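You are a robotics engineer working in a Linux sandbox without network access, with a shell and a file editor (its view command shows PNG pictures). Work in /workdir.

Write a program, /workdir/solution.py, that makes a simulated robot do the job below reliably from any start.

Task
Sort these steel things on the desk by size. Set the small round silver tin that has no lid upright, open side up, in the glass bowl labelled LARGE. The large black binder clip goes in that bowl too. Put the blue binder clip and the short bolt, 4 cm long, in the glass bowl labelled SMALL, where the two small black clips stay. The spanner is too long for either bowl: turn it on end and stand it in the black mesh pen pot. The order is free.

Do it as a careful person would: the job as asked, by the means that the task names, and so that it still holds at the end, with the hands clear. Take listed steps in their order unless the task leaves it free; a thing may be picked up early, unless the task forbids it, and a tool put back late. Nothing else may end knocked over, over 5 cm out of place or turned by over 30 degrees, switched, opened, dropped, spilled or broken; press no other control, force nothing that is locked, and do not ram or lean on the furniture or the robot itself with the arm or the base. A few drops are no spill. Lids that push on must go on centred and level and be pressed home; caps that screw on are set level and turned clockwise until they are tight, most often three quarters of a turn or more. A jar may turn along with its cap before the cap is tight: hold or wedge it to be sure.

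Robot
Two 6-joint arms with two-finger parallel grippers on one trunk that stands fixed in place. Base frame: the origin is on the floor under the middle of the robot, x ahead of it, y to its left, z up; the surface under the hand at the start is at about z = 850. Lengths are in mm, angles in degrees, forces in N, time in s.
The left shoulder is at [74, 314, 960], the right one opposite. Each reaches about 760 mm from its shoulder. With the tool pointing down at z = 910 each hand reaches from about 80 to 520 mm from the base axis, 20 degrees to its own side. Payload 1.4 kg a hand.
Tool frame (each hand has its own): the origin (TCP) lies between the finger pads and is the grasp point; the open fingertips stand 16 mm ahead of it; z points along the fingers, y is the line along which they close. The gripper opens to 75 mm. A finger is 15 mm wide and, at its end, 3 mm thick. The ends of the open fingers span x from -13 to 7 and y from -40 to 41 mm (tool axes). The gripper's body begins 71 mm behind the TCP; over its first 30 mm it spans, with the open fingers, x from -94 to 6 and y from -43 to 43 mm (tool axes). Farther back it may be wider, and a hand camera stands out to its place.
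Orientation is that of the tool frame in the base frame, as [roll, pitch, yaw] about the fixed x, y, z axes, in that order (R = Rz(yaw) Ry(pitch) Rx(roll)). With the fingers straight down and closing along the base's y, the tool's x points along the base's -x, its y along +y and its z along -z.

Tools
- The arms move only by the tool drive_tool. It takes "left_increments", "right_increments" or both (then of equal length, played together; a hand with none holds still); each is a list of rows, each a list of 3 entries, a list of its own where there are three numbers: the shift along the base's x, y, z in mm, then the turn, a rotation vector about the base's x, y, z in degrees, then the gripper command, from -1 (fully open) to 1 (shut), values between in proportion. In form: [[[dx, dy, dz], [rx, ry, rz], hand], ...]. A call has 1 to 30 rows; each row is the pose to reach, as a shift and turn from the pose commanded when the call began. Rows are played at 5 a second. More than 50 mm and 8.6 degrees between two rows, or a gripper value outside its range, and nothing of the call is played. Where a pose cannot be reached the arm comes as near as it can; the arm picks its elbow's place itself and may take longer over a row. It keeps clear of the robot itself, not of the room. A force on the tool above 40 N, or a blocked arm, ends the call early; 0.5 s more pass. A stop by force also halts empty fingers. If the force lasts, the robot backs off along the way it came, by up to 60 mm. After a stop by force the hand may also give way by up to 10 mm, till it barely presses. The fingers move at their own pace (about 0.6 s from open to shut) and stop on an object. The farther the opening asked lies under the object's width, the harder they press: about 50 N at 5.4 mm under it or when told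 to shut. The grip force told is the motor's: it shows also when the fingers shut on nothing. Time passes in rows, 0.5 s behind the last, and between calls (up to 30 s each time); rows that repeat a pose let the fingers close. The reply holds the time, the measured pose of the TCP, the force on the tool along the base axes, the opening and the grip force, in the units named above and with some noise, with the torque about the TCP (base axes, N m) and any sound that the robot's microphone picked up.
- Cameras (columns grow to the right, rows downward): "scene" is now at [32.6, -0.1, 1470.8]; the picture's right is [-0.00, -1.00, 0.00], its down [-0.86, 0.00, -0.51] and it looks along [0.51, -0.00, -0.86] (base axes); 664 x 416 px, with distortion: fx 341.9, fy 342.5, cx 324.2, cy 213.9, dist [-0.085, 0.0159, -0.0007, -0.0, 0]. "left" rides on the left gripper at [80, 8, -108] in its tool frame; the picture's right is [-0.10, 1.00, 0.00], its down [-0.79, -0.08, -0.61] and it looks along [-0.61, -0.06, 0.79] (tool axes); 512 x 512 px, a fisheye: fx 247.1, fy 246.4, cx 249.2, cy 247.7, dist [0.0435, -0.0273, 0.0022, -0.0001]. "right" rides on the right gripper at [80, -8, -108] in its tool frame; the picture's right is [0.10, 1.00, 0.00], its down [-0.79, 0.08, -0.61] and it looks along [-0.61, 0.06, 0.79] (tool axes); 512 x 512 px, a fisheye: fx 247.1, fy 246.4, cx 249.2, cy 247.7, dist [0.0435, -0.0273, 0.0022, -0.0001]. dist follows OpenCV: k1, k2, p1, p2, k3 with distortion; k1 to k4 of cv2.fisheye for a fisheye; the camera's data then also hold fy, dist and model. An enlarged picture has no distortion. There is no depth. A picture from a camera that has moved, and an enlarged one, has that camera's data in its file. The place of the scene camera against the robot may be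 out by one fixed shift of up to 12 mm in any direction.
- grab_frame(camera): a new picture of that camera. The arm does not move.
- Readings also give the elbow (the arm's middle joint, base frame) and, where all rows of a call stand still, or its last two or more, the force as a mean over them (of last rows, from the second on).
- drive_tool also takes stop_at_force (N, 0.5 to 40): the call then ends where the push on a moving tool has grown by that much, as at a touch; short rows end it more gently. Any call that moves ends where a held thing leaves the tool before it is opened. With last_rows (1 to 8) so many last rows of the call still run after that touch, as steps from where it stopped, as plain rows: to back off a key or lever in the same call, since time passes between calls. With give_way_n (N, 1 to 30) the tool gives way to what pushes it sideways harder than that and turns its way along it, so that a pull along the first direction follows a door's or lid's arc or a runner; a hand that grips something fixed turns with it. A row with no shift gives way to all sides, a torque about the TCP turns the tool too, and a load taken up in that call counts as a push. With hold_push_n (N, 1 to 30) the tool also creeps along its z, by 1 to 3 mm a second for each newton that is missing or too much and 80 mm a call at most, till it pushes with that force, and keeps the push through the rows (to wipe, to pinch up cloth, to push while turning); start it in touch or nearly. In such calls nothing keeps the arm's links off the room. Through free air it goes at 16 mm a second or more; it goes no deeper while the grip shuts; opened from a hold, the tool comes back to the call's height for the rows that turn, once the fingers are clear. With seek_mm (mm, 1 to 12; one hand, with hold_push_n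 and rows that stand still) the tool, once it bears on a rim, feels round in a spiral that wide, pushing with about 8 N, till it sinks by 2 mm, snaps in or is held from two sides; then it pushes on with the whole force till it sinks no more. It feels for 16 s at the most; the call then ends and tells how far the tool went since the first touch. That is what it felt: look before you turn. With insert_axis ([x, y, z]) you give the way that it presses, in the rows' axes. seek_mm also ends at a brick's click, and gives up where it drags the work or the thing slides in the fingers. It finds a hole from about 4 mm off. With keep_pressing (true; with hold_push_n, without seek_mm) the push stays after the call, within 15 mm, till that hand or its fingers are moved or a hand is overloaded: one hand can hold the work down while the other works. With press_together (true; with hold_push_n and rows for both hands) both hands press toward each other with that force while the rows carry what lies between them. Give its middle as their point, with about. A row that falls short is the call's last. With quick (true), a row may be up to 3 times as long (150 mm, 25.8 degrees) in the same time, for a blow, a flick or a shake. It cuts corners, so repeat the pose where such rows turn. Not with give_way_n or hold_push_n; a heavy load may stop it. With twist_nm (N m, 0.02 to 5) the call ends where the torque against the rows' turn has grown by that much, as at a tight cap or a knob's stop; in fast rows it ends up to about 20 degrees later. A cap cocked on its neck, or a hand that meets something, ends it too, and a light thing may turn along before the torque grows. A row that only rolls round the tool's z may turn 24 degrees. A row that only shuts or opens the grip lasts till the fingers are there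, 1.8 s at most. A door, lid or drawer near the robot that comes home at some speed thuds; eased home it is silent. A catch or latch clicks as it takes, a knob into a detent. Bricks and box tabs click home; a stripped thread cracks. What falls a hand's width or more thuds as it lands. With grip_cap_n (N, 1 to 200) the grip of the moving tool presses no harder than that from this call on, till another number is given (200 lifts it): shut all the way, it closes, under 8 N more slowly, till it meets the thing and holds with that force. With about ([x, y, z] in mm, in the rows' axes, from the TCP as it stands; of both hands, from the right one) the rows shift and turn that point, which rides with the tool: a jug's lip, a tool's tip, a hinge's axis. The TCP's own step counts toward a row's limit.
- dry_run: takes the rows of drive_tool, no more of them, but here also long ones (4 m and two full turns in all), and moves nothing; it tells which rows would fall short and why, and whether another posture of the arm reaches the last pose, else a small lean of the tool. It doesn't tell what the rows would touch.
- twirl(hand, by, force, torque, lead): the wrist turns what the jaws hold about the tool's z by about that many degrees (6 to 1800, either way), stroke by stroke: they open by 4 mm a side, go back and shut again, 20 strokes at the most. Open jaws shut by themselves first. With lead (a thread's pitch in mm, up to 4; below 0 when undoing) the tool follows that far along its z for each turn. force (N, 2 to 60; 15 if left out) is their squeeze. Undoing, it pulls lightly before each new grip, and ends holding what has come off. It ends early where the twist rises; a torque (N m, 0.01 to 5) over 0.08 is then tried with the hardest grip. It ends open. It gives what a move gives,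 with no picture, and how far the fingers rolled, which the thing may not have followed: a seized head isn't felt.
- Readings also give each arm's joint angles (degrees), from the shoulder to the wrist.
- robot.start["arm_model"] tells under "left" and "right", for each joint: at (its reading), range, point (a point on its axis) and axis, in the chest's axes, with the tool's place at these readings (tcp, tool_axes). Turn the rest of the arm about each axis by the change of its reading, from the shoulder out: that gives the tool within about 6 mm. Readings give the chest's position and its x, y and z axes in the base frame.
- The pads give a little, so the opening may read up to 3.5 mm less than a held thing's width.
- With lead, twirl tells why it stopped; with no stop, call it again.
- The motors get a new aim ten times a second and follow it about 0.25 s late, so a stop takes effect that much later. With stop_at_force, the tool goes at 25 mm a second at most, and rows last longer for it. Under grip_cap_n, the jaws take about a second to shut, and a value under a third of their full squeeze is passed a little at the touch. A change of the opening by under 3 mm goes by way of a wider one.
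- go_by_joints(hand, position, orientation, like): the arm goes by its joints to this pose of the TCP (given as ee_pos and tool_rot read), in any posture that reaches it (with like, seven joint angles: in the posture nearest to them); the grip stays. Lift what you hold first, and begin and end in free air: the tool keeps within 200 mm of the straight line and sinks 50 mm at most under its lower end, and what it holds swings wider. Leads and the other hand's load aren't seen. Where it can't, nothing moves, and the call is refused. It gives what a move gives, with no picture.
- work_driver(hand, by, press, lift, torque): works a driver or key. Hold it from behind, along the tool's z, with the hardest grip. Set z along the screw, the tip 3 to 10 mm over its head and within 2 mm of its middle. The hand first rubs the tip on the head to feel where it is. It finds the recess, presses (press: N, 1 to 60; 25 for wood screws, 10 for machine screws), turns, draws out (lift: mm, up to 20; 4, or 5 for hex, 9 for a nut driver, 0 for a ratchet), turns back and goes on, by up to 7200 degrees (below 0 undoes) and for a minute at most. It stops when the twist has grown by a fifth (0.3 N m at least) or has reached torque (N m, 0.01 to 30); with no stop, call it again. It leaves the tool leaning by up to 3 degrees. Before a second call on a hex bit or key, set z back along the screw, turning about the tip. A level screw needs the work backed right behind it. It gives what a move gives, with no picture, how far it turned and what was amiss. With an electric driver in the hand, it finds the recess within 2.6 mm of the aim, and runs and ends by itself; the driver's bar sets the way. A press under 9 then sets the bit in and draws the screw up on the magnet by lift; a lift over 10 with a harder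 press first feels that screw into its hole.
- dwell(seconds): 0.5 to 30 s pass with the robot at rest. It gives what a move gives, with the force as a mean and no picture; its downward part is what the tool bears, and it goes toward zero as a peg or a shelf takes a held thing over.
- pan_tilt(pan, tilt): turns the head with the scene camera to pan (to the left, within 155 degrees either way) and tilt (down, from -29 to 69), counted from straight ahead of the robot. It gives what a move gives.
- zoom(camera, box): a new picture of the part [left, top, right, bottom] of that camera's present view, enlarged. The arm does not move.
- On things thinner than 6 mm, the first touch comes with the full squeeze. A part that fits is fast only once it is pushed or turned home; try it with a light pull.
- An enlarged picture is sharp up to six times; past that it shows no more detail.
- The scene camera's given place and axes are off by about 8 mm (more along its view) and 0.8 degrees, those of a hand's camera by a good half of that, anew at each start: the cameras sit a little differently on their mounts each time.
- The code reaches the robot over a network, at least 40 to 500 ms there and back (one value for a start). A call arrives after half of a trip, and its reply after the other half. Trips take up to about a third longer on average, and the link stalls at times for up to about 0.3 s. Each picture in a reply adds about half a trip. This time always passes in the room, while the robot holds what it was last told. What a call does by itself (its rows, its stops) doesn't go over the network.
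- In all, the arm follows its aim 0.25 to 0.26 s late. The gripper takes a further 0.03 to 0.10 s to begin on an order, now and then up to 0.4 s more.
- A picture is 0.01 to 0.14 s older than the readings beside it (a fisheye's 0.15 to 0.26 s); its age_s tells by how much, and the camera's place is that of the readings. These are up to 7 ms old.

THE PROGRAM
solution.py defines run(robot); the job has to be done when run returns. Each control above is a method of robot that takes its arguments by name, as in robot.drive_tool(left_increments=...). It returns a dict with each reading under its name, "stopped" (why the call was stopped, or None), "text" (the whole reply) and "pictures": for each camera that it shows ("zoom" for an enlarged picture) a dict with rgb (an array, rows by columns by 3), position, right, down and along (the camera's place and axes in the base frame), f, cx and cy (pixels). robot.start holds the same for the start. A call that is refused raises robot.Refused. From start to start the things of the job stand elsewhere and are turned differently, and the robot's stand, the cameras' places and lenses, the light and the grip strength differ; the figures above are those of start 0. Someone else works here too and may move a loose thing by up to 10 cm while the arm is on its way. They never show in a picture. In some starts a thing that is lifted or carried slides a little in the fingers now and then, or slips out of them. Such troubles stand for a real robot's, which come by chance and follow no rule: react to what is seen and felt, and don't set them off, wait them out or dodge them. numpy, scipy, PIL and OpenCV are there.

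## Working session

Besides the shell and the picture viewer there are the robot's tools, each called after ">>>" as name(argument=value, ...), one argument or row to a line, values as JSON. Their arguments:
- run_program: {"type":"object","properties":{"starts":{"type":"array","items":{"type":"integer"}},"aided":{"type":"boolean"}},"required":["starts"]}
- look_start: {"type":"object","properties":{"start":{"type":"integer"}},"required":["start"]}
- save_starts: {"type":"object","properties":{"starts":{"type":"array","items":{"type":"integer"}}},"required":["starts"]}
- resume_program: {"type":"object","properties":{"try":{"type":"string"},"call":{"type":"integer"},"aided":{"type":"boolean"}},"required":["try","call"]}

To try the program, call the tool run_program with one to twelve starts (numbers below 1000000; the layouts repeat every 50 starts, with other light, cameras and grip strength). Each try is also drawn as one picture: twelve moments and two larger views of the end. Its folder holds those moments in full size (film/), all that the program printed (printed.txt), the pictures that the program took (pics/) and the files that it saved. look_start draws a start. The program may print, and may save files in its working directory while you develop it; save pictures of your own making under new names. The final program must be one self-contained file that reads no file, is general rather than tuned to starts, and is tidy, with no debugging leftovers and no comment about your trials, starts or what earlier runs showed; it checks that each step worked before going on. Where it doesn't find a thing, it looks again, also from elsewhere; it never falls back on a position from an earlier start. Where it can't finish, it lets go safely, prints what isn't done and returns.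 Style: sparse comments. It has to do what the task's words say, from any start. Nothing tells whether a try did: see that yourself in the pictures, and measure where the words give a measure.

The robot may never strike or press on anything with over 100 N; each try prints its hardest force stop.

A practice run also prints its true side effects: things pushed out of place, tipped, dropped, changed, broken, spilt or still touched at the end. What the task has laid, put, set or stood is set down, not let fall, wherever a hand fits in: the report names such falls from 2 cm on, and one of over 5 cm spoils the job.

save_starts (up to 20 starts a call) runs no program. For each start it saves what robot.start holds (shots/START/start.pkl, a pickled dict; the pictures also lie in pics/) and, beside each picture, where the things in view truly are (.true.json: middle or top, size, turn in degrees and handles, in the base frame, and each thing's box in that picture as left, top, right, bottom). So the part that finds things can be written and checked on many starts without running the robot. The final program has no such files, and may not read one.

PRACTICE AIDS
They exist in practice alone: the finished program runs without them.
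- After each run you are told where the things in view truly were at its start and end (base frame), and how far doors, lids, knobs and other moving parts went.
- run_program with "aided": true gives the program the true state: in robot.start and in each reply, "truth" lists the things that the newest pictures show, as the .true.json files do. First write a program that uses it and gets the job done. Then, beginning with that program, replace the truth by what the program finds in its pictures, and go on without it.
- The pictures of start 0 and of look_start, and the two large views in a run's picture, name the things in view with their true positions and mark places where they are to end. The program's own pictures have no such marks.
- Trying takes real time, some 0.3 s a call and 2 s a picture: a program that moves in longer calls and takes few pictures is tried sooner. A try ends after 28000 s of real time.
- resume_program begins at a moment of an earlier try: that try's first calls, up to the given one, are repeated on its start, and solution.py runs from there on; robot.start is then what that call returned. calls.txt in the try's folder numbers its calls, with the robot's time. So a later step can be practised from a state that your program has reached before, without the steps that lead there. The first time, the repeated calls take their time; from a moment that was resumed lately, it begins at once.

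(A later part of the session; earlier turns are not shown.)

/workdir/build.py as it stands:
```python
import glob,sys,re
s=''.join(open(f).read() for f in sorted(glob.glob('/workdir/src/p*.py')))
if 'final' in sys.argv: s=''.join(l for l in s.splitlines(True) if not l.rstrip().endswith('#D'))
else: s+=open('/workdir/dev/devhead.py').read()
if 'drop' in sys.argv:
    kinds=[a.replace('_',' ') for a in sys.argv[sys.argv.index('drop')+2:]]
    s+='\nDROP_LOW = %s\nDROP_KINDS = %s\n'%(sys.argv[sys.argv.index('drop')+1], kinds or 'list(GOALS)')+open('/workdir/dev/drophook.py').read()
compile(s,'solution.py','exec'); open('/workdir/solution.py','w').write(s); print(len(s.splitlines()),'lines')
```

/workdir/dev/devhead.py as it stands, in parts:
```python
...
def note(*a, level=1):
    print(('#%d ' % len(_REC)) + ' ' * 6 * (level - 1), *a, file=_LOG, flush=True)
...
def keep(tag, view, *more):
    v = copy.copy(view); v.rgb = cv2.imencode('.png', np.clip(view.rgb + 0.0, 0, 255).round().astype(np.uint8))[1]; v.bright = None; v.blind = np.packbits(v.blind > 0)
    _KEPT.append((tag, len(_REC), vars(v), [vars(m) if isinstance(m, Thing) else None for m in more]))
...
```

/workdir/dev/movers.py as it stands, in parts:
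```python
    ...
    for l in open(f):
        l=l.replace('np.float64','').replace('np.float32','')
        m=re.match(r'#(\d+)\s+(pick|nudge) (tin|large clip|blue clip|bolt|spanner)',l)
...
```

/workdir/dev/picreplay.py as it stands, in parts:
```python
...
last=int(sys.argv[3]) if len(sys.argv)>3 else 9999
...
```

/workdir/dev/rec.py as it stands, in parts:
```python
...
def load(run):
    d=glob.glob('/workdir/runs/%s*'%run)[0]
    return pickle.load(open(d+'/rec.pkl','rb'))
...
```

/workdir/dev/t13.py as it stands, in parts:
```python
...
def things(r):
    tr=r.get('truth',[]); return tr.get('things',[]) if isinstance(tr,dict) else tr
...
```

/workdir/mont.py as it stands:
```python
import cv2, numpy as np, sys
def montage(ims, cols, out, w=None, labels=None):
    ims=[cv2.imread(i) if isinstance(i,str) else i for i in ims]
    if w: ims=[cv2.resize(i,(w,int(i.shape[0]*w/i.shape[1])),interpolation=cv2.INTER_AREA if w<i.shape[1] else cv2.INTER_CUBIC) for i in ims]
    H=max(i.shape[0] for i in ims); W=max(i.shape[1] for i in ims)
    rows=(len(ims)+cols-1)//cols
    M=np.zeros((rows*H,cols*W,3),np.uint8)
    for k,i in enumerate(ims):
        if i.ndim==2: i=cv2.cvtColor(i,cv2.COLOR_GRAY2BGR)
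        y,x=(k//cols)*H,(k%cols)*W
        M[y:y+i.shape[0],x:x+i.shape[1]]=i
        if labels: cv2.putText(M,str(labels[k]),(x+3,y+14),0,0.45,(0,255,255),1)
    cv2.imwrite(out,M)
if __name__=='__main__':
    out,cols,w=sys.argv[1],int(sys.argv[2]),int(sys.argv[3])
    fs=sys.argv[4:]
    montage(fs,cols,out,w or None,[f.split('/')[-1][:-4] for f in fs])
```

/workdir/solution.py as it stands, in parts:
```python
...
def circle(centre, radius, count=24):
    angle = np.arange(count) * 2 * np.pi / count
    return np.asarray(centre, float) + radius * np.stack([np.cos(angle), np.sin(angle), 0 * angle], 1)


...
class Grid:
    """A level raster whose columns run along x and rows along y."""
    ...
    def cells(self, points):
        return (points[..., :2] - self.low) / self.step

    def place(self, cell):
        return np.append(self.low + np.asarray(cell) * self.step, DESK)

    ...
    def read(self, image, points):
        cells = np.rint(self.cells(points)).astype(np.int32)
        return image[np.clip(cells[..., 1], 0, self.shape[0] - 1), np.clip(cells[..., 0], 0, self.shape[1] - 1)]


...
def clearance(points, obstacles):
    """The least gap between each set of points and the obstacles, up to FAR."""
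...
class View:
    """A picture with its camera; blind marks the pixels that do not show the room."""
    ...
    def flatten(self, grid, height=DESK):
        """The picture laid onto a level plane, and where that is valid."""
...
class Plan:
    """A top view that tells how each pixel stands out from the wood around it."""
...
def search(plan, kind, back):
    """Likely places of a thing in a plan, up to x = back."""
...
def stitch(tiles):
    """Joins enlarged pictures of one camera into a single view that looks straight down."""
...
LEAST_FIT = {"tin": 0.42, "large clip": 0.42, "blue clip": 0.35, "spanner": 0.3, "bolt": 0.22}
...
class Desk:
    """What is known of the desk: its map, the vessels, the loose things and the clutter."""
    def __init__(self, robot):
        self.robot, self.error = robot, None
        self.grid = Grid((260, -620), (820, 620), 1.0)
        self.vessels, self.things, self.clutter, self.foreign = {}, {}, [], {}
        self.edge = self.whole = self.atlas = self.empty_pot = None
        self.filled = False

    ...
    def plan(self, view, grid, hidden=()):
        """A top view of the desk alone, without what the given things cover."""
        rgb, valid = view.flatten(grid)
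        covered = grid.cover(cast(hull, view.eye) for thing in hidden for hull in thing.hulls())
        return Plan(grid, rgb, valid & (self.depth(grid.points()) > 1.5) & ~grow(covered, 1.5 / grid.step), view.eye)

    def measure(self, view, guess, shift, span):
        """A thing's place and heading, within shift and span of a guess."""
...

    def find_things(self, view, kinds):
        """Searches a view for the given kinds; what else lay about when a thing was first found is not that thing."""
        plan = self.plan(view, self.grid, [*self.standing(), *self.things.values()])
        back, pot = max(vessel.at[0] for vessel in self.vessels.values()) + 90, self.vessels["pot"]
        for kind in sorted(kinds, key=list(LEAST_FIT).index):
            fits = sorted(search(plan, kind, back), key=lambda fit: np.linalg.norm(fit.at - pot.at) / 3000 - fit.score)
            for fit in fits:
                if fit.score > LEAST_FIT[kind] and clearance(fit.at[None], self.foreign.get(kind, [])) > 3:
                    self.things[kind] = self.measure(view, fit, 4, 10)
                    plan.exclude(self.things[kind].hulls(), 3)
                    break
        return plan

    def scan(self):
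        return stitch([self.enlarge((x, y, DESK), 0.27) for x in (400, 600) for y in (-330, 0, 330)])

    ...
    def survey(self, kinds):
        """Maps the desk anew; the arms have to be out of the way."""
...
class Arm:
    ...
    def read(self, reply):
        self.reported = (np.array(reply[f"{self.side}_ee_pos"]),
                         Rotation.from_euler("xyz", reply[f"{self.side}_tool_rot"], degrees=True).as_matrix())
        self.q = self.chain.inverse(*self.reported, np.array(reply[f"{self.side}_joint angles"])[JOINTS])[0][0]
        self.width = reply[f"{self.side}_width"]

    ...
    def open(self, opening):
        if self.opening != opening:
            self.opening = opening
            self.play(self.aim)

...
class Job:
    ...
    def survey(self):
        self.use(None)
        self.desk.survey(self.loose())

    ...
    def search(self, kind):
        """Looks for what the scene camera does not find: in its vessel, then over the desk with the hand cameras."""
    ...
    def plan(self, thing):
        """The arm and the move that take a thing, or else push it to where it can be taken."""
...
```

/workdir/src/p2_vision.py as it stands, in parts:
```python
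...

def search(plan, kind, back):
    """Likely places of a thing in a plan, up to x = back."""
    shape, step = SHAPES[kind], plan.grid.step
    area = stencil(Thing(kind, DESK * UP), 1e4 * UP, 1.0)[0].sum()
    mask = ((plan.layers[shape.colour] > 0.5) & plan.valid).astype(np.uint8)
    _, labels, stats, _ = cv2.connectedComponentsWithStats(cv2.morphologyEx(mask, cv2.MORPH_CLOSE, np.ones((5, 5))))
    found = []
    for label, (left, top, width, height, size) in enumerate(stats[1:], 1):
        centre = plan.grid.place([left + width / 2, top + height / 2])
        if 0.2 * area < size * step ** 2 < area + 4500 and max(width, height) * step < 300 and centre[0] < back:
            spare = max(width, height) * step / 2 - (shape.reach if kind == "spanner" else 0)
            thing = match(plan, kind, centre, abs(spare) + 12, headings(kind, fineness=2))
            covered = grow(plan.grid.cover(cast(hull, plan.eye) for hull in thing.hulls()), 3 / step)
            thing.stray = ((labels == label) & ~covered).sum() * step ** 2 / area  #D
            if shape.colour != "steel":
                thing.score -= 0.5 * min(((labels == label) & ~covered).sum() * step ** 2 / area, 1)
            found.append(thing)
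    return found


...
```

View /workdir/runs/037_start420/film.png

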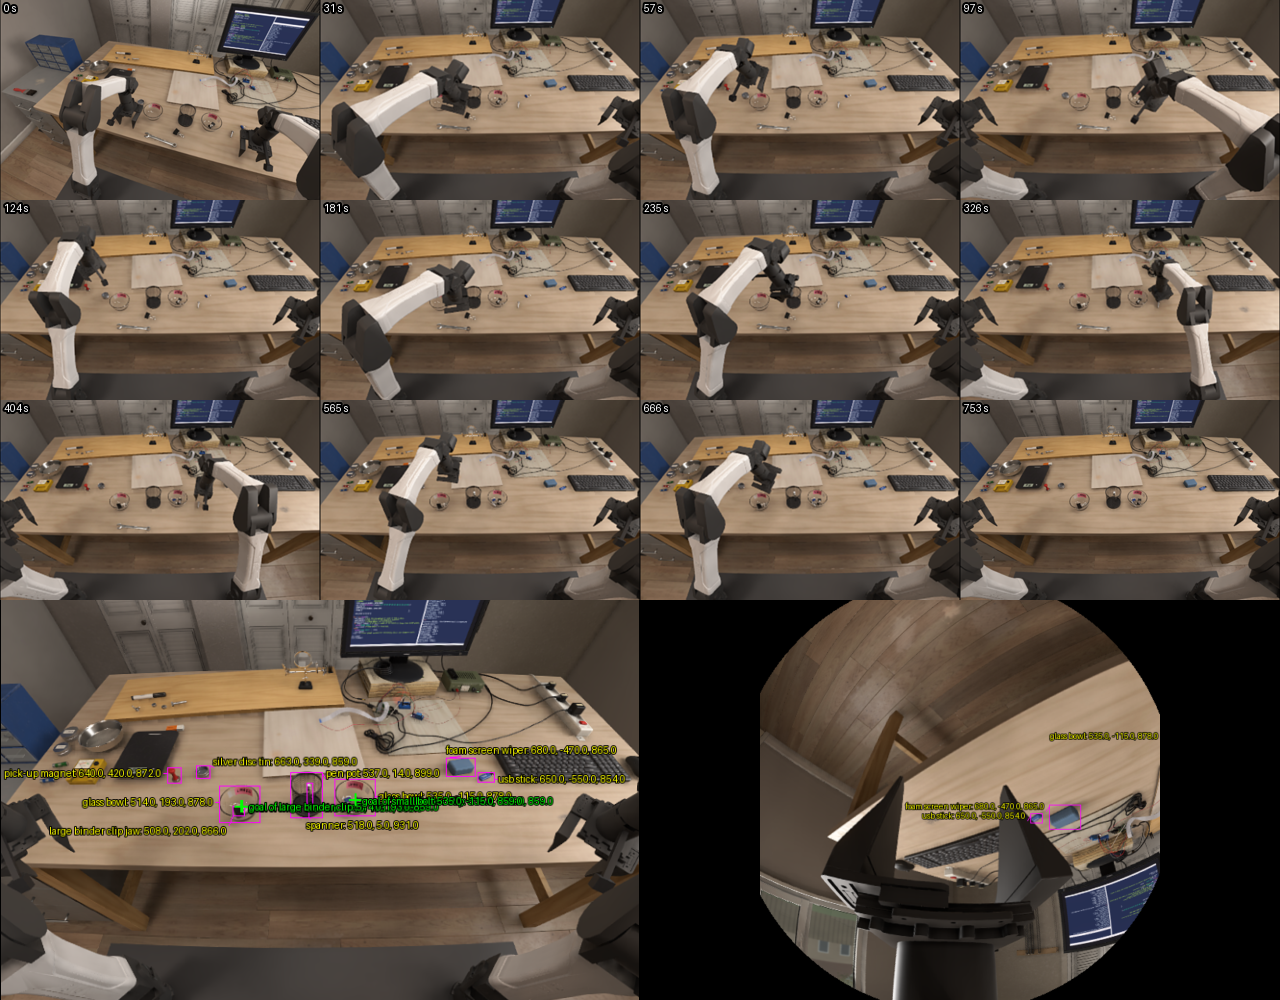

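```bash
cd /workdir; python3 dev/endsf.py 037_start412 037_start413 037_start414 037_start415 037_start416 037_start417; cp v/a.png v/a1.png; python3 dev/endsf.py 037_start418 037_start419 037_start421 037_start422 037_start423; cp v/a.png v/a2.png; python3 mont.py v/a.png 1 1400 v/a1.png v/a2.png; ls runs/037_start420/pics | grep png | tr '\n' ' ' | cut -c1-1500
```

```text
000_left.png 000_right.png 000_scene.png 009_scene.png 010_zoom.png 011_zoom.png 012_zoom.png 013_zoom.png 014_zoom.png 015_zoom.png 016_zoom.png 021_left.png 025_left.png 030_left.png 034_left.png 040_left.png 044_left.png 050_right.png 054_right.png 060_right.png 066_right.png 071_right.png 075_right.png 078_zoom.png 079_zoom.png 080_zoom.png 081_zoom.png 082_zoom.png 083_zoom.png 084_zoom.png 091_left.png 092_zoom.png 096_left.png 106_zoom.png 107_zoom.png 108_zoom.png 109_zoom.png 110_zoom.png 111_zoom.png 112_zoom.png 116_left.png 122_left.png 128_left.png 133_left.png 137_left.png 142_right.png 146_right.png 152_right.png 156_right.png 160_zoom.png 161_zoom.png 162_zoom.png 163_zoom.png 164_zoom.png 165_zoom.png 166_zoom.png 172_left.png 173_zoom.png 176_left.png 197_left.png 198_zoom.png 201_left.png 225_left.png 227_zoom.png 228_zoom.png 229_zoom.png 230_zoom.png 231_zoom.png 232_zoom.png 233_zoom.png 239_right.png 240_zoom.png 243_right.png 261_right.png 262_zoom.png 265_right.png 290_right.png 293_zoom.png 294_zoom.png 295_zoom.png 296_zoom.png 297_zoom.png 298_zoom.png 299_zoom.png 304_right.png 305_zoom.png 309_right.png 328_right.png 329_zoom.png 332_right.png 353_right.png 355_zoom.png 356_zoom.png 357_zoom.png 358_zoom.png 359_zoom.png 360_zoom.png 361_zoom.png 367_left.png 368_zoom.png 371_left.png 392_left.png 393_zoom.png 396_left.png 397_zoom.png 423_zoom.png 424_zoom.png 425_zoom.png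 426_zoom.png 427_zoom.png 428_zoom.png 429_zoom.png 433_left.png 439_left
```

```bash
cd /workdir; python3 build.py; cat > dev/behind.py <<'E'
"""behind PART: what the search finds beyond its limit in the first survey of one run for each layout"""
import sys,types,os,cv2,json,glob,numpy as np
src=open('/workdir/solution.py').read(); os.makedirs('/tmp/bh',exist_ok=True); os.chdir('/tmp/bh')
m=types.ModuleType('sol'); sys.modules['sol']=m; exec(compile(src,'sol','exec'),m.__dict__); m.keep=lambda *a:None
def pic(f):
    d=json.load(open(f[:-3]+'json')); d['rgb']=cv2.imread(f)[...,::-1].copy(); return d
runs={}
for d in sorted(glob.glob('/workdir/runs/0[1-3]*_start*')):
    if os.path.basename(d)[:3] in('033','035'): continue
    fs=sorted(glob.glob(d+'/pics/*.png')); k=[os.path.basename(f)[4:-4] for f in fs[3:11]]
    if k==['scene']+['zoom']*7: runs[int(d.split('start')[1])%50]=(d,fs[3:11])
for lay in sorted(runs)[int(sys.argv[1])::2]:
    d,fs=runs[lay]
    class Rb:
        q=list(fs)
        def pan_tilt(s,**k): pass
        def dwell(s,**k): pass
        def grab_frame(s,camera): return {'pictures':{'scene':pic(s.q.pop(0))}}
        def zoom(s,**k): return {'pictures':{'zoom':pic(s.q.pop(0))}}
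    desk=m.Desk(Rb()); got=[]; ft=desk.find_things
    desk.find_things=lambda v,k:(got.append(ft(v,k)),got[0])[1]
    ex=m.Plan.exclude; m.Plan.exclude=lambda s,h,mg: ex(s,h,mg) if mg==3 else None
    desk.survey(list(m.GOALS)); m.Plan.exclude=ex
    back=max(v.at[0] for v in desk.vessels.values())+90; out=[]
    for kind in m.GOALS:
        for f in m.search(got[0],kind,900):
            if f.score>0.8*m.LEAST_FIT[kind]: out.append((kind,f.at[:2].round().astype(int).tolist(),round(f.score/m.LEAST_FIT[kind],2),round(f.at[0]-back),int(m.clearance(f.at[None],desk.foreign.get(kind,[])))))
    print(lay,len(desk.things),round(back),out,flush=True)
E
(python3 dev/behind.py 0 > /tmp/b0.txt 2>&1 &  python3 dev/behind.py 1 > /tmp/b1.txt 2>&1; wait); sort -n /tmp/b0.txt /tmp/b1.txt | sed "s/np.float64//g; s/'//g" | cut -c1-260
```

```text
1972 lines
0 5 638 [(bolt, [673, 189], 1.56, 35, -4), (spanner, [707, 190], 1.27, 69, 1)]
1 5 657 [(bolt, [810, -572], 1.08, 153, 3), (bolt, [767, -506], 1.18, 110, 2), (bolt, [756, -387], 0.96, 99, -1), (bolt, [743, -255], 1.01, 86, 1), (bolt, [743, -255], 1.0, 86, 1), (bolt, [674, 163], 1.47, 17, -1), (spanner, [722, 165], 1.01, 65, 5)]
2 5 699 [(bolt, [780, -320], 0.94, 81, -2), (bolt, [780, -320], 0.94, 81, -2), (bolt, [781, -329], 0.92, 82, 4), (bolt, [740, 99], 1.35, 41, 3)]
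3 5 712 [(bolt, [797, -341], 1.36, 85, 2), (bolt, [721, 153], 1.54, 9, -4), (spanner, [797, -308], 1.28, 85, 2), (spanner, [739, 152], 1.01, 27, 2)]
4 5 750 []
5 5 631 [(blue clip, [626, -567], (1.23), -5, -3), (bolt, [676, -202], 0.92, 45, -1), (bolt, [649, 103], 1.25, 18, 1), (spanner, [742, -193], 1.0, 111, -3)]
6 5 685 [(bolt, [766, 110], 1.56, 81, -1), (spanner, [747, 107], 1.27, 62, 1)]
7 5 648 [(bolt, [796, -601], 1.3, 148, 5), (bolt, [743, -483], 1.28, 95, 1), (bolt, [734, -359], 1.05, 86, 2), (bolt, [723, -226], 1.19, 75, 4), (bolt, [723, -227], 1.16, 75, 4), (bolt, [726, -240], 0.98, 78, 2), (bolt, [655, 193], 1.39, 7, -3), (spanner, [741
8 5 722 [(bolt, [805, -480], 1.7, 83, 1), (bolt, [781, -223], 1.08, 59, 5), (bolt, [781, -222], 1.07, 59, 5), (bolt, [783, -232], 1.02, 61, 3), (bolt, [709, 197], 1.38, -13, -5), (spanner, [802, -417], 1.39, 80, -2), (spanner, [774, 200], 1.02, 52, 5)]
9 5 644 [(blue clip, [632, -579], (1.71), -12, -4), (bolt, [733, -321], 1.07, 89, -2), (bolt, [733, -320], 1.07, 89, -1), (bolt, [735, -333], 0.97, 91, -1), (bolt, [755, 106], 1.69, 111, -2), (spanner, [723, 101], 1.28, 79, 1)]
10 5 709 [(blue clip, [674, -586], (1.07), -35, -7), (bolt, [803, -588], 0.87, 94, -1), (bolt, [782, -332], 1.13, 73, 5), (bolt, [810, -355], 0.87, 101, 2), (bolt, [782, -332], 1.16, 73, 5), (bolt, [714, 87], 1.54, 5, -6), (spanner, [766, 88], 1.1, 57, 5)]
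11 5 675 [(bolt, [783, -306], 1.04, 108, -1), (bolt, [788, 119], 1.67, 113, -4), (spanner, [808, -502], 1.51, 133, -3), (spanner, [769, 115], 1.46, 94, -2)]
12 5 743 [(bolt, [807, -536], 1.73, 64, 1), (bolt, [787, -286], 1.3, 44, 3), (bolt, [784, 145], 1.41, 41, -1), (spanner, [806, -474], 1.43, 63, -3), (spanner, [772, 142], 1.24, 29, 3)]
13 5 631 [(bolt, [741, -214], 1.17, 110, -1), (bolt, [786, 216], 1.75, 155, -2)]
14 5 679 [(blue clip, [639, -580], (1.23), -40, -3), (bolt, [763, -578], 1.1, 84, 9), (bolt, [802, -352], 1.19, 123, 4), (bolt, [741, -328], 0.93, 62, 5), (bolt, [665, 90], 1.58, -14, -3), (spanner, [730, 93], 0.81, 51, 9)]
15 5 707 [(bolt, [718, 141], 1.52, 11, -3), (spanner, [772, 144], 1.01, 65, 22)]
16 5 648 [(bolt, [755, -571], 1.2, 107, 1), (bolt, [744, -464], 0.98, 96, 1), (bolt, [785, -476], 0.87, 137, 5), (bolt, [742, -448], 1.03, 94, 1), (bolt, [727, -317], 1.18, 79, 3), (bolt, [727, -317], 1.22, 79, 3), (bolt, [637, -32], 0.91, -11, 2), (bolt, [785
17 5 687 [(bolt, [805, -540], 1.08, 118, 1), (bolt, [783, -283], 1.08, 96, 4), (bolt, [783, -283], 1.04, 96, 4), (bolt, [785, -291], 0.81, 98, 1), (bolt, [713, 136], 1.48, 26, -5), (spanner, [804, -491], 1.04, 117, -3), (spanner, [778, 138], 1.1, 91, 4)]
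18 5 698 [(bolt, [756, 150], 1.39, 58, -7)]
19 5 621 [(blue clip, [592, -566], (1.69), -29, -4), (bolt, [690, -308], 1.29, 69, 3), (bolt, [690, -307], 1.31, 69, 3), (bolt, [690, -308], 1.28, 69, 3), (bolt, [788, 128], 1.56, 167, 6), (spanner, [664, 113], 1.1, 43, 2)]
20 5 621 [(bolt, [802, -297], 1.36, 181, 4), (bolt, [740, -282], 1.12, 119, 2), (bolt, [789, 159], 1.91, 168, -2)]
21 5 687 [(bolt, [778, -324], 1.09, 91, 2), (bolt, [778, -324], 1.07, 91, 2), (bolt, [707, 94], 1.41, 20, -6), (spanner, [772, 97], 1.18, 85, 3)]
22 5 690 [(bolt, [719, 92], 1.5, 29, -5), (spanner, [752, 93], 1.22, 62, 2)]
23 5 665 [(bolt, [734, -228], 1.25, 69, 2), (spanner, [743, -289], 0.89, 78, -3)]
26 5 634 [(blue clip, [623, -577], (1.24), -11, -4), (bolt, [748, -581], 1.19, 114, 1), (bolt, [739, -470], 0.89, 105, 2), (bolt, [781, -486], 0.84, 147, 6), (bolt, [739, -459], 0.99, 105, 2), (bolt, [793, -355], 1.18, 159, 4), (bolt, [776, 102], 1.74, 142, -2
27 5 697 [(bolt, [786, -311], 1.39, 89, -1), (bolt, [760, 111], 1.52, 63, -2), (spanner, [790, -347], 1.14, 93, -1), (spanner, [716, 104], 1.06, 19, -5)]
28 5 652 [(bolt, [783, -601], 1.21, 131, 4), (bolt, [778, -446], 0.8, 126, 5), (bolt, [802, -328], 1.11, 150, 2), (bolt, [727, -289], 1.14, 75, 3), (bolt, [729, -303], 1.11, 77, 2), (bolt, [786, 139], 1.99, 134, -2), (spanner, [740, -421], 0.87, 88, -2), (span
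29 5 683 [(bolt, [811, -481], 1.69, 128, 3), (bolt, [789, -225], 0.93, 106, 3), (bolt, [714, 193], 1.51, 31, -4), (spanner, [811, -421], 1.55, 128, -2), (spanner, [779, 198], 1.01, 96, 25)]
30 5 726 [(bolt, [806, -522], 1.37, 80, -1), (bolt, [784, -265], 1.17, 58, 3), (bolt, [783, -265], 1.17, 57, 4), (bolt, [713, 154], 1.38, -13, -5), (spanner, [805, -472], 1.24, 79, -3), (spanner, [778, 157], 1.11, 52, 4)]
31 5 668 [(bolt, [656, 148], 1.76, -12, -6), (spanner, [699, 150], 1.29, 31, 1)]
32 5 751 [(bolt, [786, 134], 1.53, 35, 1), (spanner, [773, 131], 1.2, 22, 4)]
33 5 715 [(bolt, [789, -211], 0.96, 74, -1), (bolt, [768, 213], 1.26, 53, -4), (spanner, [764, 211], 1.19, 49, -2)]
34 5 690 [(bolt, [808, -580], 1.67, 118, 2), (bolt, [786, -324], 0.98, 96, 7), (bolt, [786, -324], 0.97, 96, 7), (bolt, [780, 99], 1.39, 90, 3), (spanner, [806, -517], 1.34, 116, -2), (spanner, [748, 94], 1.06, 58, 4)]
35 5 708 [(bolt, [813, -343], 0.99, 105, 2), (bolt, [786, 112], 1.84, 78, -4), (spanner, [764, 108], 1.32, 56, 2)]
36 5 722 [(bolt, [785, 99], 1.44, 63, 1), (spanner, [775, 97], 1.16, 53, 1)]
37 5 605 [(blue clip, [583, -564], (1.53), -22, -7), (bolt, [801, -582], 1.39, 196, -1), (bolt, [707, -559], 0.98, 102, 18), (bolt, [684, -310], 0.87, 79, 16), (bolt, [684, -310], 0.85, 79, 16), (bolt, [596, 105], 1.3, -9, 4), (spanner, [716, -186], 1.03, 111,
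38 5 681 [(bolt, [769, 96], 1.64, 88, -2), (spanner, [767, 94], 1.18, 86, 1)]
39 5 635 [(bolt, [740, -571], 1.09, 105, 1), (bolt, [730, -461], 0.92, 95, 2), (bolt, [730, -448], 1.05, 95, 1), (bolt, [730, -448], 0.98, 95, 1), (bolt, [718, -316], 1.13, 83, 3), (bolt, [772, 112], 2.07, 137, -2), (spanner, [743, -571], 0.82, 108, -3), (span
40 5 683 [(bolt, [793, 149], 1.91, 110, -4)]
41 5 729 [(bolt, [784, 187], 1.3, 55, 2), (spanner, [775, 184], 1.13, 46, 4)]
42 5 601 [(bolt, [710, -523], 1.25, 109, 1)]
43 5 699 [(bolt, [810, -532], 1.87, 111, 1), (bolt, [790, -289], 1.03, 91, 2), (bolt, [790, -290], 1.0, 91, 3), (bolt, [730, 144], 1.48, 31, -1), (spanner, [808, -472], 1.54, 109, -2), (spanner, [757, 144], 1.08, 58, 3)]
44 5 676 [(tin, [706, -600], 0.85, 30, -17), (bolt, [708, -7], 1.68, 32, -5), (bolt, [749, 579], 1.05, 73, 1), (bolt, [758, 598], 1.72, 82, -2), (spanner, [753, -6], 1.59, 77, -2)]
45 5 680 [(bolt, [808, -471], 1.56, 128, 2), (bolt, [783, -216], 0.99, 103, 4), (bolt, [709, 203], 1.05, 29, 7), (spanner, [805, -409], 1.27, 125, -2)]
46 5 723 [(bolt, [812, -466], 1.29, 89, 2), (bolt, [810, -436], 1.3, 87, 2), (bolt, [786, 122], 1.47, 63, -4), (spanner, [811, -419], 1.42, 88, -2), (spanner, [774, 119], 1.3, 51, -1)]
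47 5 705 [(bolt, [754, 152], 1.7, 49, -6), (spanner, [788, 153], 0.97, 83, 3)]
48 5 699 [(bolt, [778, 133], 1.56, 79, -1), (spanner, [766, 130], 1.24, 67, 3)]
49 5 652 [(bolt, [733, -239], 1.04, 81, 2), (bolt, [732, -235], 1.07, 80, 3)]
```

View /workdir/v/a.png

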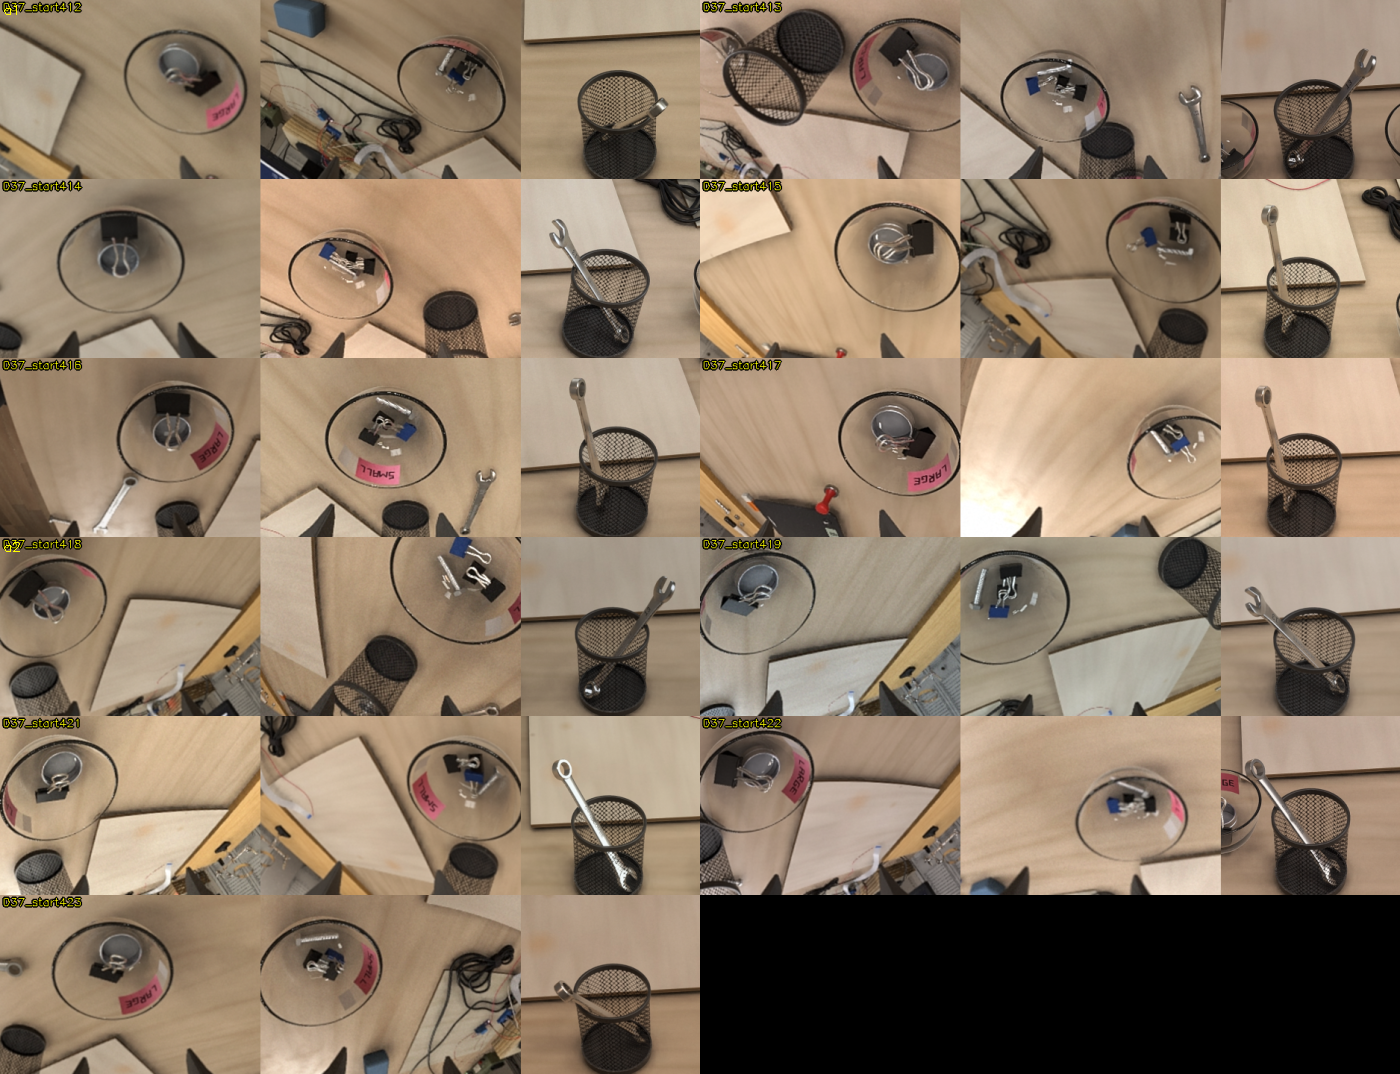

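```bash
cd /workdir; python3 - <<'E'
import sys; sys.path.insert(0,'dev'); from ed import *
sub('p2','''def search(plan, kind, back):
    """Likely places of a thing in a plan, up to x = back."""''','''def search(plan, kind, plausible):
    """Likely places of a thing in a plan."""''')
sub('p2','''max(width, height) * step < 300 and centre[0] < back:''','''max(width, height) * step < 300 and plausible(kind, centre):''')
sub('p3','''        self.vessels, self.things, self.clutter, self.foreign = {}, {}, [], {}
''','''        self.vessels, self.things, self.clutter, self.foreign, self.last = {}, {}, [], {}, {}
''')
sub('p3','''    def find_things(self, view, kinds):''','''    def plausible(self, kind, at):
        """Edges and cables behind the vessels look like the slender things, which count there only near their place."""
        rear = max(vessel.at[0] for vessel in self.vessels.values()) + 90
        near = kind in self.last and np.linalg.norm(at - self.last[kind]) < 125
        return kind not in ("bolt", "spanner") or at[0] < rear or near

    def find_things(self, view, kinds):''')
sub('p3','''        back, pot = max(vessel.at[0] for vessel in self.vessels.values()) + 90, self.vessels["pot"]
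''','')
sub('p3','''            fits = sorted(search(plan, kind, back), key=lambda fit: np.linalg.norm(fit.at - pot.at) / 3000 - fit.score)
''','''            last, fits = self.last.get(kind, self.vessels["pot"].at), search(plan, kind, self.plausible)
            fits.sort(key=lambda fit: np.linalg.norm(fit.at - last) / 3000 - fit.score)
''')
sub('p3','''                    self.things[kind] = self.measure(view, fit, 4, 10)
''','''                    self.things[kind], self.last[kind] = self.measure(view, fit, 4, 10), fit.at
''')
E
sed -i 's/        if 0.2 \* area < size \* step \*\* 2 < area + 4500 and max(width, height) \* step < 300 and plausible(kind, centre):/        extent = max(width, height) * step\n        if 0.2 * area < size * step ** 2 < area + 4500 and extent < 300 and plausible(kind, centre):/; s/spare = max(width, height) \* step \/ 2 - /spare = extent \/ 2 - /' src/p2_vision.py
python3 build.py final; awk 'length>120' solution.py; python3 build.py; grep -n -A8 "extent = " src/p2_vision.py; python3 dev/picreplay.py 037_start420 - 116; grep -v -e refit -e ' rest' -e ' look ' -e ' vessel ' -e ' tips' -e ' pic ' /tmp/rp_037_start420/dev.txt | tail -n 12 | sed "s/np.float64//g; s/'//g" | cut -c1-250; grep -n zoom runs/037_start420/calls.txt | sed -n 14,24p
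```

```text
1903 lines
1979 lines
188:        extent = max(width, height) * step
189-        if 0.2 * area < size * step ** 2 < area + 4500 and extent < 300 and plausible(kind, centre):
190-            spare = extent / 2 - (shape.reach if kind == "spanner" else 0)
191-            thing = match(plan, kind, centre, abs(spare) + 12, headings(kind, fineness=2))
192-            covered = grow(plan.grid.cover(cast(hull, plan.eye) for hull in thing.hulls()), 3 / step)
193-            thing.stray = ((labels == label) & ~covered).sum() * step ** 2 / area  #D
194-            if shape.colour != "steel":
195-                thing.score -= 0.5 * min(((labels == label) & ~covered).sum() * step ** 2 / area, 1)
196-            found.append(thing)
Looking again: the tin is not where it was.
#0    empty 0
#0  survey {left: [508.0, 194.0], right: [531.0, -116.0], pot: [529.0, 15.0]} {tin: ([574.0, 296.0], 0, 0.65), large clip: ([442.0, 46.0], -108, 0.78), blue clip: ([578.0, -293.0], -69, 0.71), spanner: ([374.0, 114.0], 85, 0.68), bolt: ([512.0, -234.
#0  pick tin left c1 ypr(-60 24 0) o68 -> c8 ypr(-60 24 0) o46 gap9 [ 3.1 25.  25.   5.3 -9.1]
#0    seen [12.5 13.5] 0.0 0.01 1.0
#0        search tin [([651.0, 338.0], 0.61, (0.0))]
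#0        search large clip [([442.0, 47.0], (0.76), (0.0)), ([443.0, 46.0], (0.57), (0.28))]
#0        search blue clip [([577.0, -293.0], (0.68), (0.0))]
#0        search spanner [([374.0, 115.0], 0.62, (0.0))]
#0        search bolt [([512.0, -234.0], 0.53, (0.0))]
#0    empty 0
#0  survey {left: [508.0, 194.0], right: [531.0, -116.0], pot: [529.0, 15.0]} {tin: ([651.0, 338.0], 0, 0.64), large clip: ([442.0, 46.0], -108, 0.78), blue clip: ([578.0, -293.0], -69, 0.71), spanner: ([374.0, 115.0], 85, 0.67), bolt: ([512.0, -234.
#0  pick tin left c6 ypr(15 32 0) o60 -> c15 ypr(35 32 0) o46 gap6 [ 3.1 25.  25.   9.1  5.2]
67:67 117.8 s zoom
73:73 127.5 s zoom
85:85 145.0 s zoom
86:86 145.2 s zoom
87:87 145.4 s zoom
88:88 145.6 s zoom
89:89 145.8 s zoom
90:90 146.0 s zoom
91:91 151.5 s zoom
132:132 220.7 s zoom
133:133 220.9 s zoom
```

>>> resume_program(
  try="037_start420",
  call=84,
)

```text
start 420: the program ran to its end; ended at 662 s after 367 calls; force stops 0; side effects: none; picture: runs/038_start420/film.png
truly, at the start (base frame, mm): silver disc tin middle [585.0, 296.0, 859.0], turned 144.0 degrees; LARGE bowl top [514.0, 193.0, 856.0], turned -99.0 degrees; large binder clip middle [450.0, 47.0, 857.0], turned 160.0 degrees; glass bowl middle [514.0, 193.0, 878.0], turned -99.0 degrees; blue binder clip middle [584.0, -296.0, 854.0], turned -158.0 degrees; glass bowl middle [536.0, -117.0, 878.0], turned -107.0 degrees; small bolt middle [520.0, -237.0, 856.0], turned 165.0 degrees; spanner middle [381.0, 114.0, 854.0], turned 85.0 degrees; pen pot middle [537.0, 14.0, 899.0], turned 105.0 degrees; blue binder clip jaw middle [584.0, -297.0, 856.0], turned to -0.0 degrees (shut 0.0, open 38.0); small binder clip jaw middle [551.0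, -136.0, 867.0], turned to -0.0 degrees (shut 0.0, open 38.0); large binder clip jaw middle [449.0, 46.0, 860.0], turned to -0.0 degrees (shut 0.0, open 38.0); large binder clip lever middle [440.0, 20.0, 857.0], turned to -0.0 degrees (shut 0.0, open 160.0); large binder clip lever middle [440.0, 20.0, 852.0], turned to -0.0 degrees (shut 0.0, open 160.0); kitchen scale tare button middle [664.0, 495.0, 869.0], slid to -0.0 (shut 0.0, open 2.0); foam screen wiper middle [680.0, -470.0, 865.0]
truly, at the end (base frame, mm): silver disc tin middle [513.0, 180.0, 865.0], turned 55.0 degrees; LARGE bowl top [514.0, 192.0, 856.0], turned -99.0 degrees; glass bowl middle [514.0, 192.0, 878.0], turned -99.0 degrees; blue binder clip middle [546.0, -100.0, 860.0], turned 134.0 degrees; glass bowl middle [534.0, -116.0, 878.0], turned -108.0 degrees; small bolt middle [516.0, -106.0, 862.0], turned -127.0 degrees; spanner middle [532.0, -17.0, 938.0], turned 62.0 degrees; pen pot middle [537.0, 14.0, 899.0], turned 105.0 degrees; pick-up magnet middle [640.0, 420.0, 872.0], turned -90.0 degrees; usb stick middle [650.0, -550.0, 854.0], turned -65.0 degrees; large binder clip jaw middle [519.0, 211.0, 871.0], turned to -0.0 degrees (shut 0.0, open 38.0); foam screen wiper middle [680.0, -470.0, 865.0]
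truly, parts that move: blue binder clip jaw turns from 0 (shut) to 38 (open) degrees: -0 at the start, -0 to -0 on the way, -0 at the end; small binder clip jaw turns from 0 (shut) to 38 (open) degrees: -0 at the start, -0 to -0 on the way, -0 at the end; large binder clip jaw turns from 0 (shut) to 38 (open) degrees: -0 at the start, -0 to -0 on the way, -0 at the end; large binder clip lever turns from 0 (shut) to 160 (open) degrees: -0 at the start, -0 to -0 on the way, -0 at the end; large binder clip lever turns from 0 (shut) to 160 (open) degrees: -0 at the start, -0 to -0 on the way, -0 at the end; kitchen scale tare button slides from 0 (shut) to 2 (open) mm: -0 at the start, -0 to -0 on the way, -0 at the end; blue binder clip lever turns from 0 (shut) to 160 (open) degrees: -0 at the start, -0 to -0 on the way, -0 at the end; blue binder clip lever turns from 0 (shut) to 160 (open) degrees: -0 at the start, -0 to -0 on the way, -0 at the end
```

```bash
cd /workdir; cat > dev/cover.py <<'E'
import sys,types,os,cv2,json,glob,numpy as np
src=open('/workdir/solution.py').read(); os.makedirs('/tmp/bh',exist_ok=True); os.chdir('/tmp/bh')
m=types.ModuleType('sol'); sys.modules['sol']=m; exec(compile(src,'sol','exec'),m.__dict__)
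def pic(f):
    d=json.load(open(f[:-3]+'json')); d['rgb']=cv2.imread(f)[...,::-1].copy(); return d
fs=sorted(glob.glob('/workdir/runs/037_start413/pics/*zoom.png'))[:6]
v=m.stitch([m.View(pic(f)) for f in fs]); g=m.Grid((240,-660),(840,660),1.0); rgb,ok=v.flatten(g)
im=np.ascontiguousarray(np.uint8(np.clip(rgb*ok[...,None],0,255))[...,::-1])
col={'silver disc tin':(255,255,255),'large binder clip':(0,0,0),'blue binder clip':(255,0,0),'small bolt':(0,255,255),'spanner':(0,255,0),'glass bowl':(255,0,255),'pen pot':(0,0,255)}
env=np.zeros(g.shape,np.uint8); pos={k:[] for k in col}
for l in range(50):
    seen=set()
    for f in glob.glob('/workdir/shots/%d/**/*.true.json'%l,recursive=True):
        t=json.load(open(f)); t=t if isinstance(t,list) else t.get('things',t)
        for o in t:
            n=o.get('name'); p=o.get('middle')
            if n in col and p and (n,tuple(p)) not in seen:
                seen.add((n,tuple(p))); c=tuple(int(x) for x in g.cells(np.array(p))); pos[n].append(p)
                cv2.circle(im,c,3,col[n],-1); cv2.circle(env,c,100,1,-1)
cv2.drawContours(im,cv2.findContours(env,cv2.RETR_EXTERNAL,cv2.CHAIN_APPROX_NONE)[0],-1,(0,200,0),1)
cv2.rectangle(im,(20,40),(580,1280),(0,0,255),1)
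for k,p in pos.items(): print(k,len(p),np.min(p,0)[:2],np.max(p,0)[:2])
cv2.imwrite('/workdir/v/a.png',np.ascontiguousarray(im.transpose(1,0,2)[::-1,::-1]))
E
python3 dev/cover.py
```

```text
Traceback (most recent call last):
  File "/workdir/dev/cover.py", line 22, in <module>
    for k,p in pos.items(): print(k,len(p),np.min(p,0)[:2],np.max(p,0)[:2])
                                           ~~~~~~^^^^^
    return _wrapreduction(a, np.minimum, 'min', axis, None, out,
                          keepdims=keepdims, initial=initial, where=where)
    return ufunc.reduce(obj, axis, dtype, out, **passkwargs)
           ~~~~~~~~~~~~^^^^^^^^^^^^^^^^^^^^^^^^^^^^^^^^^^^^^
ValueError: zero-size array to reduction operation minimum which has no identity
```

```bash
cd /workdir; f=$(find shots/0 -name '*scene*.true.json' | head -1); echo $f; head -c 500 $f
```

```text
shots/0/pics/000_scene.true.json
{"time_s": 0.0, "things": [{"name": "silver disc tin", "centre": [476.0, 340.0, 859.0], "size": [40.0, 40.0, 19.0], "yaw": -1.0, "tilt": 0, "foot_top_z": [850.0, 869.0], "box": [156, 173, 178, 192]}, {"name": "LARGE bowl", "top": [548.0, 189.0, 856.0], "size": [44.0, 44.0], "yaw": -7.0}, {"name": "large binder clip", "centre": [389.0, 251.0, 857.0], "size": [32.0, 20.0, 14.0], "yaw": 139.0, "tilt": 4, "foot_top_z": [849.0, 864.0]}, {"name": "glass bowl", "centre": [548.0, 189.0, 878.0], "size": 
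```

```bash
cd /workdir; sed -i "s/o.get('middle')/o.get('centre')/" dev/cover.py; python3 dev/cover.py
```

```text
silver disc tin 50 [329. 138.] [631. 463.]
large binder clip 50 [365.   7.] [603. 344.]
blue binder clip 37 [ 364. -384.] [613. -31.]
small bolt 50 [ 306. -292.] [597. -23.]
spanner 50 [ 340. -135.] [520. 133.]
glass bowl 100 [ 388. -310.] [661. 304.]
pen pot 50 [ 494. -177.] [634. 121.]
```

View /workdir/v/a.png

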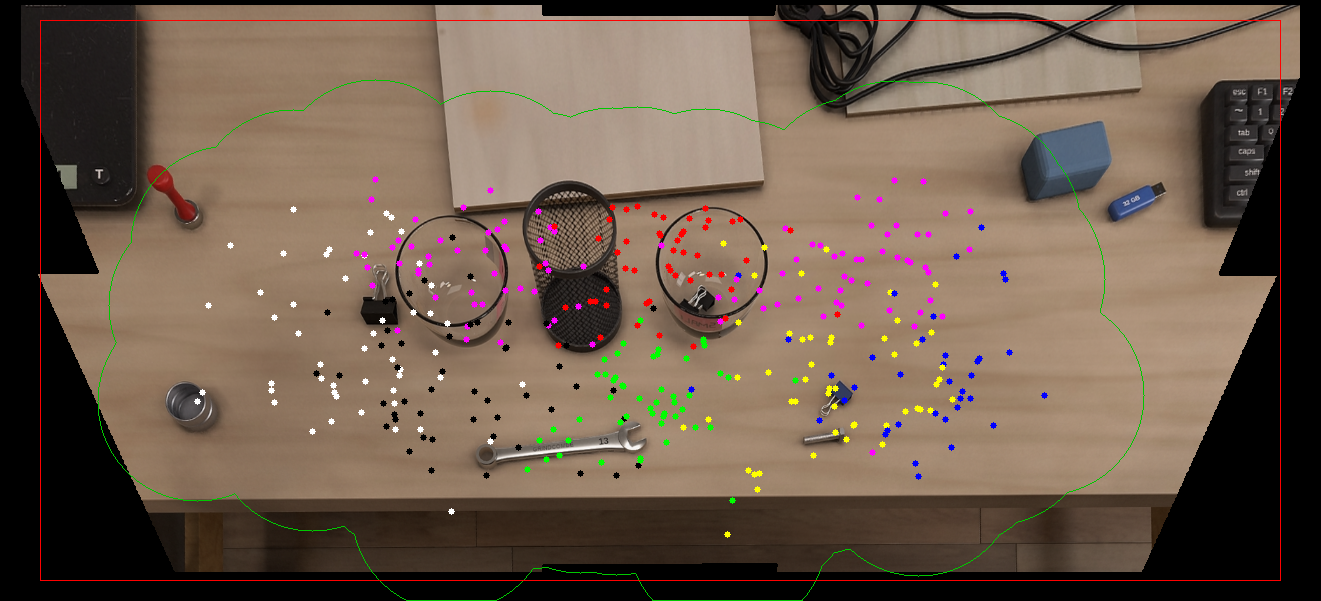

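```bash
cd /workdir; python3 - <<'E'
import sys; sys.path.insert(0,'dev'); from ed import *
sub('p3','for y in (-330, 0, 330)]','for y in (-375, 0, 375)]')
E
python3 build.py final; grep -c "note(\|keep(\|#D\|pickle" solution.py; awk 'length>120' solution.py | wc -l
```

```text
1903 lines
0
0
```

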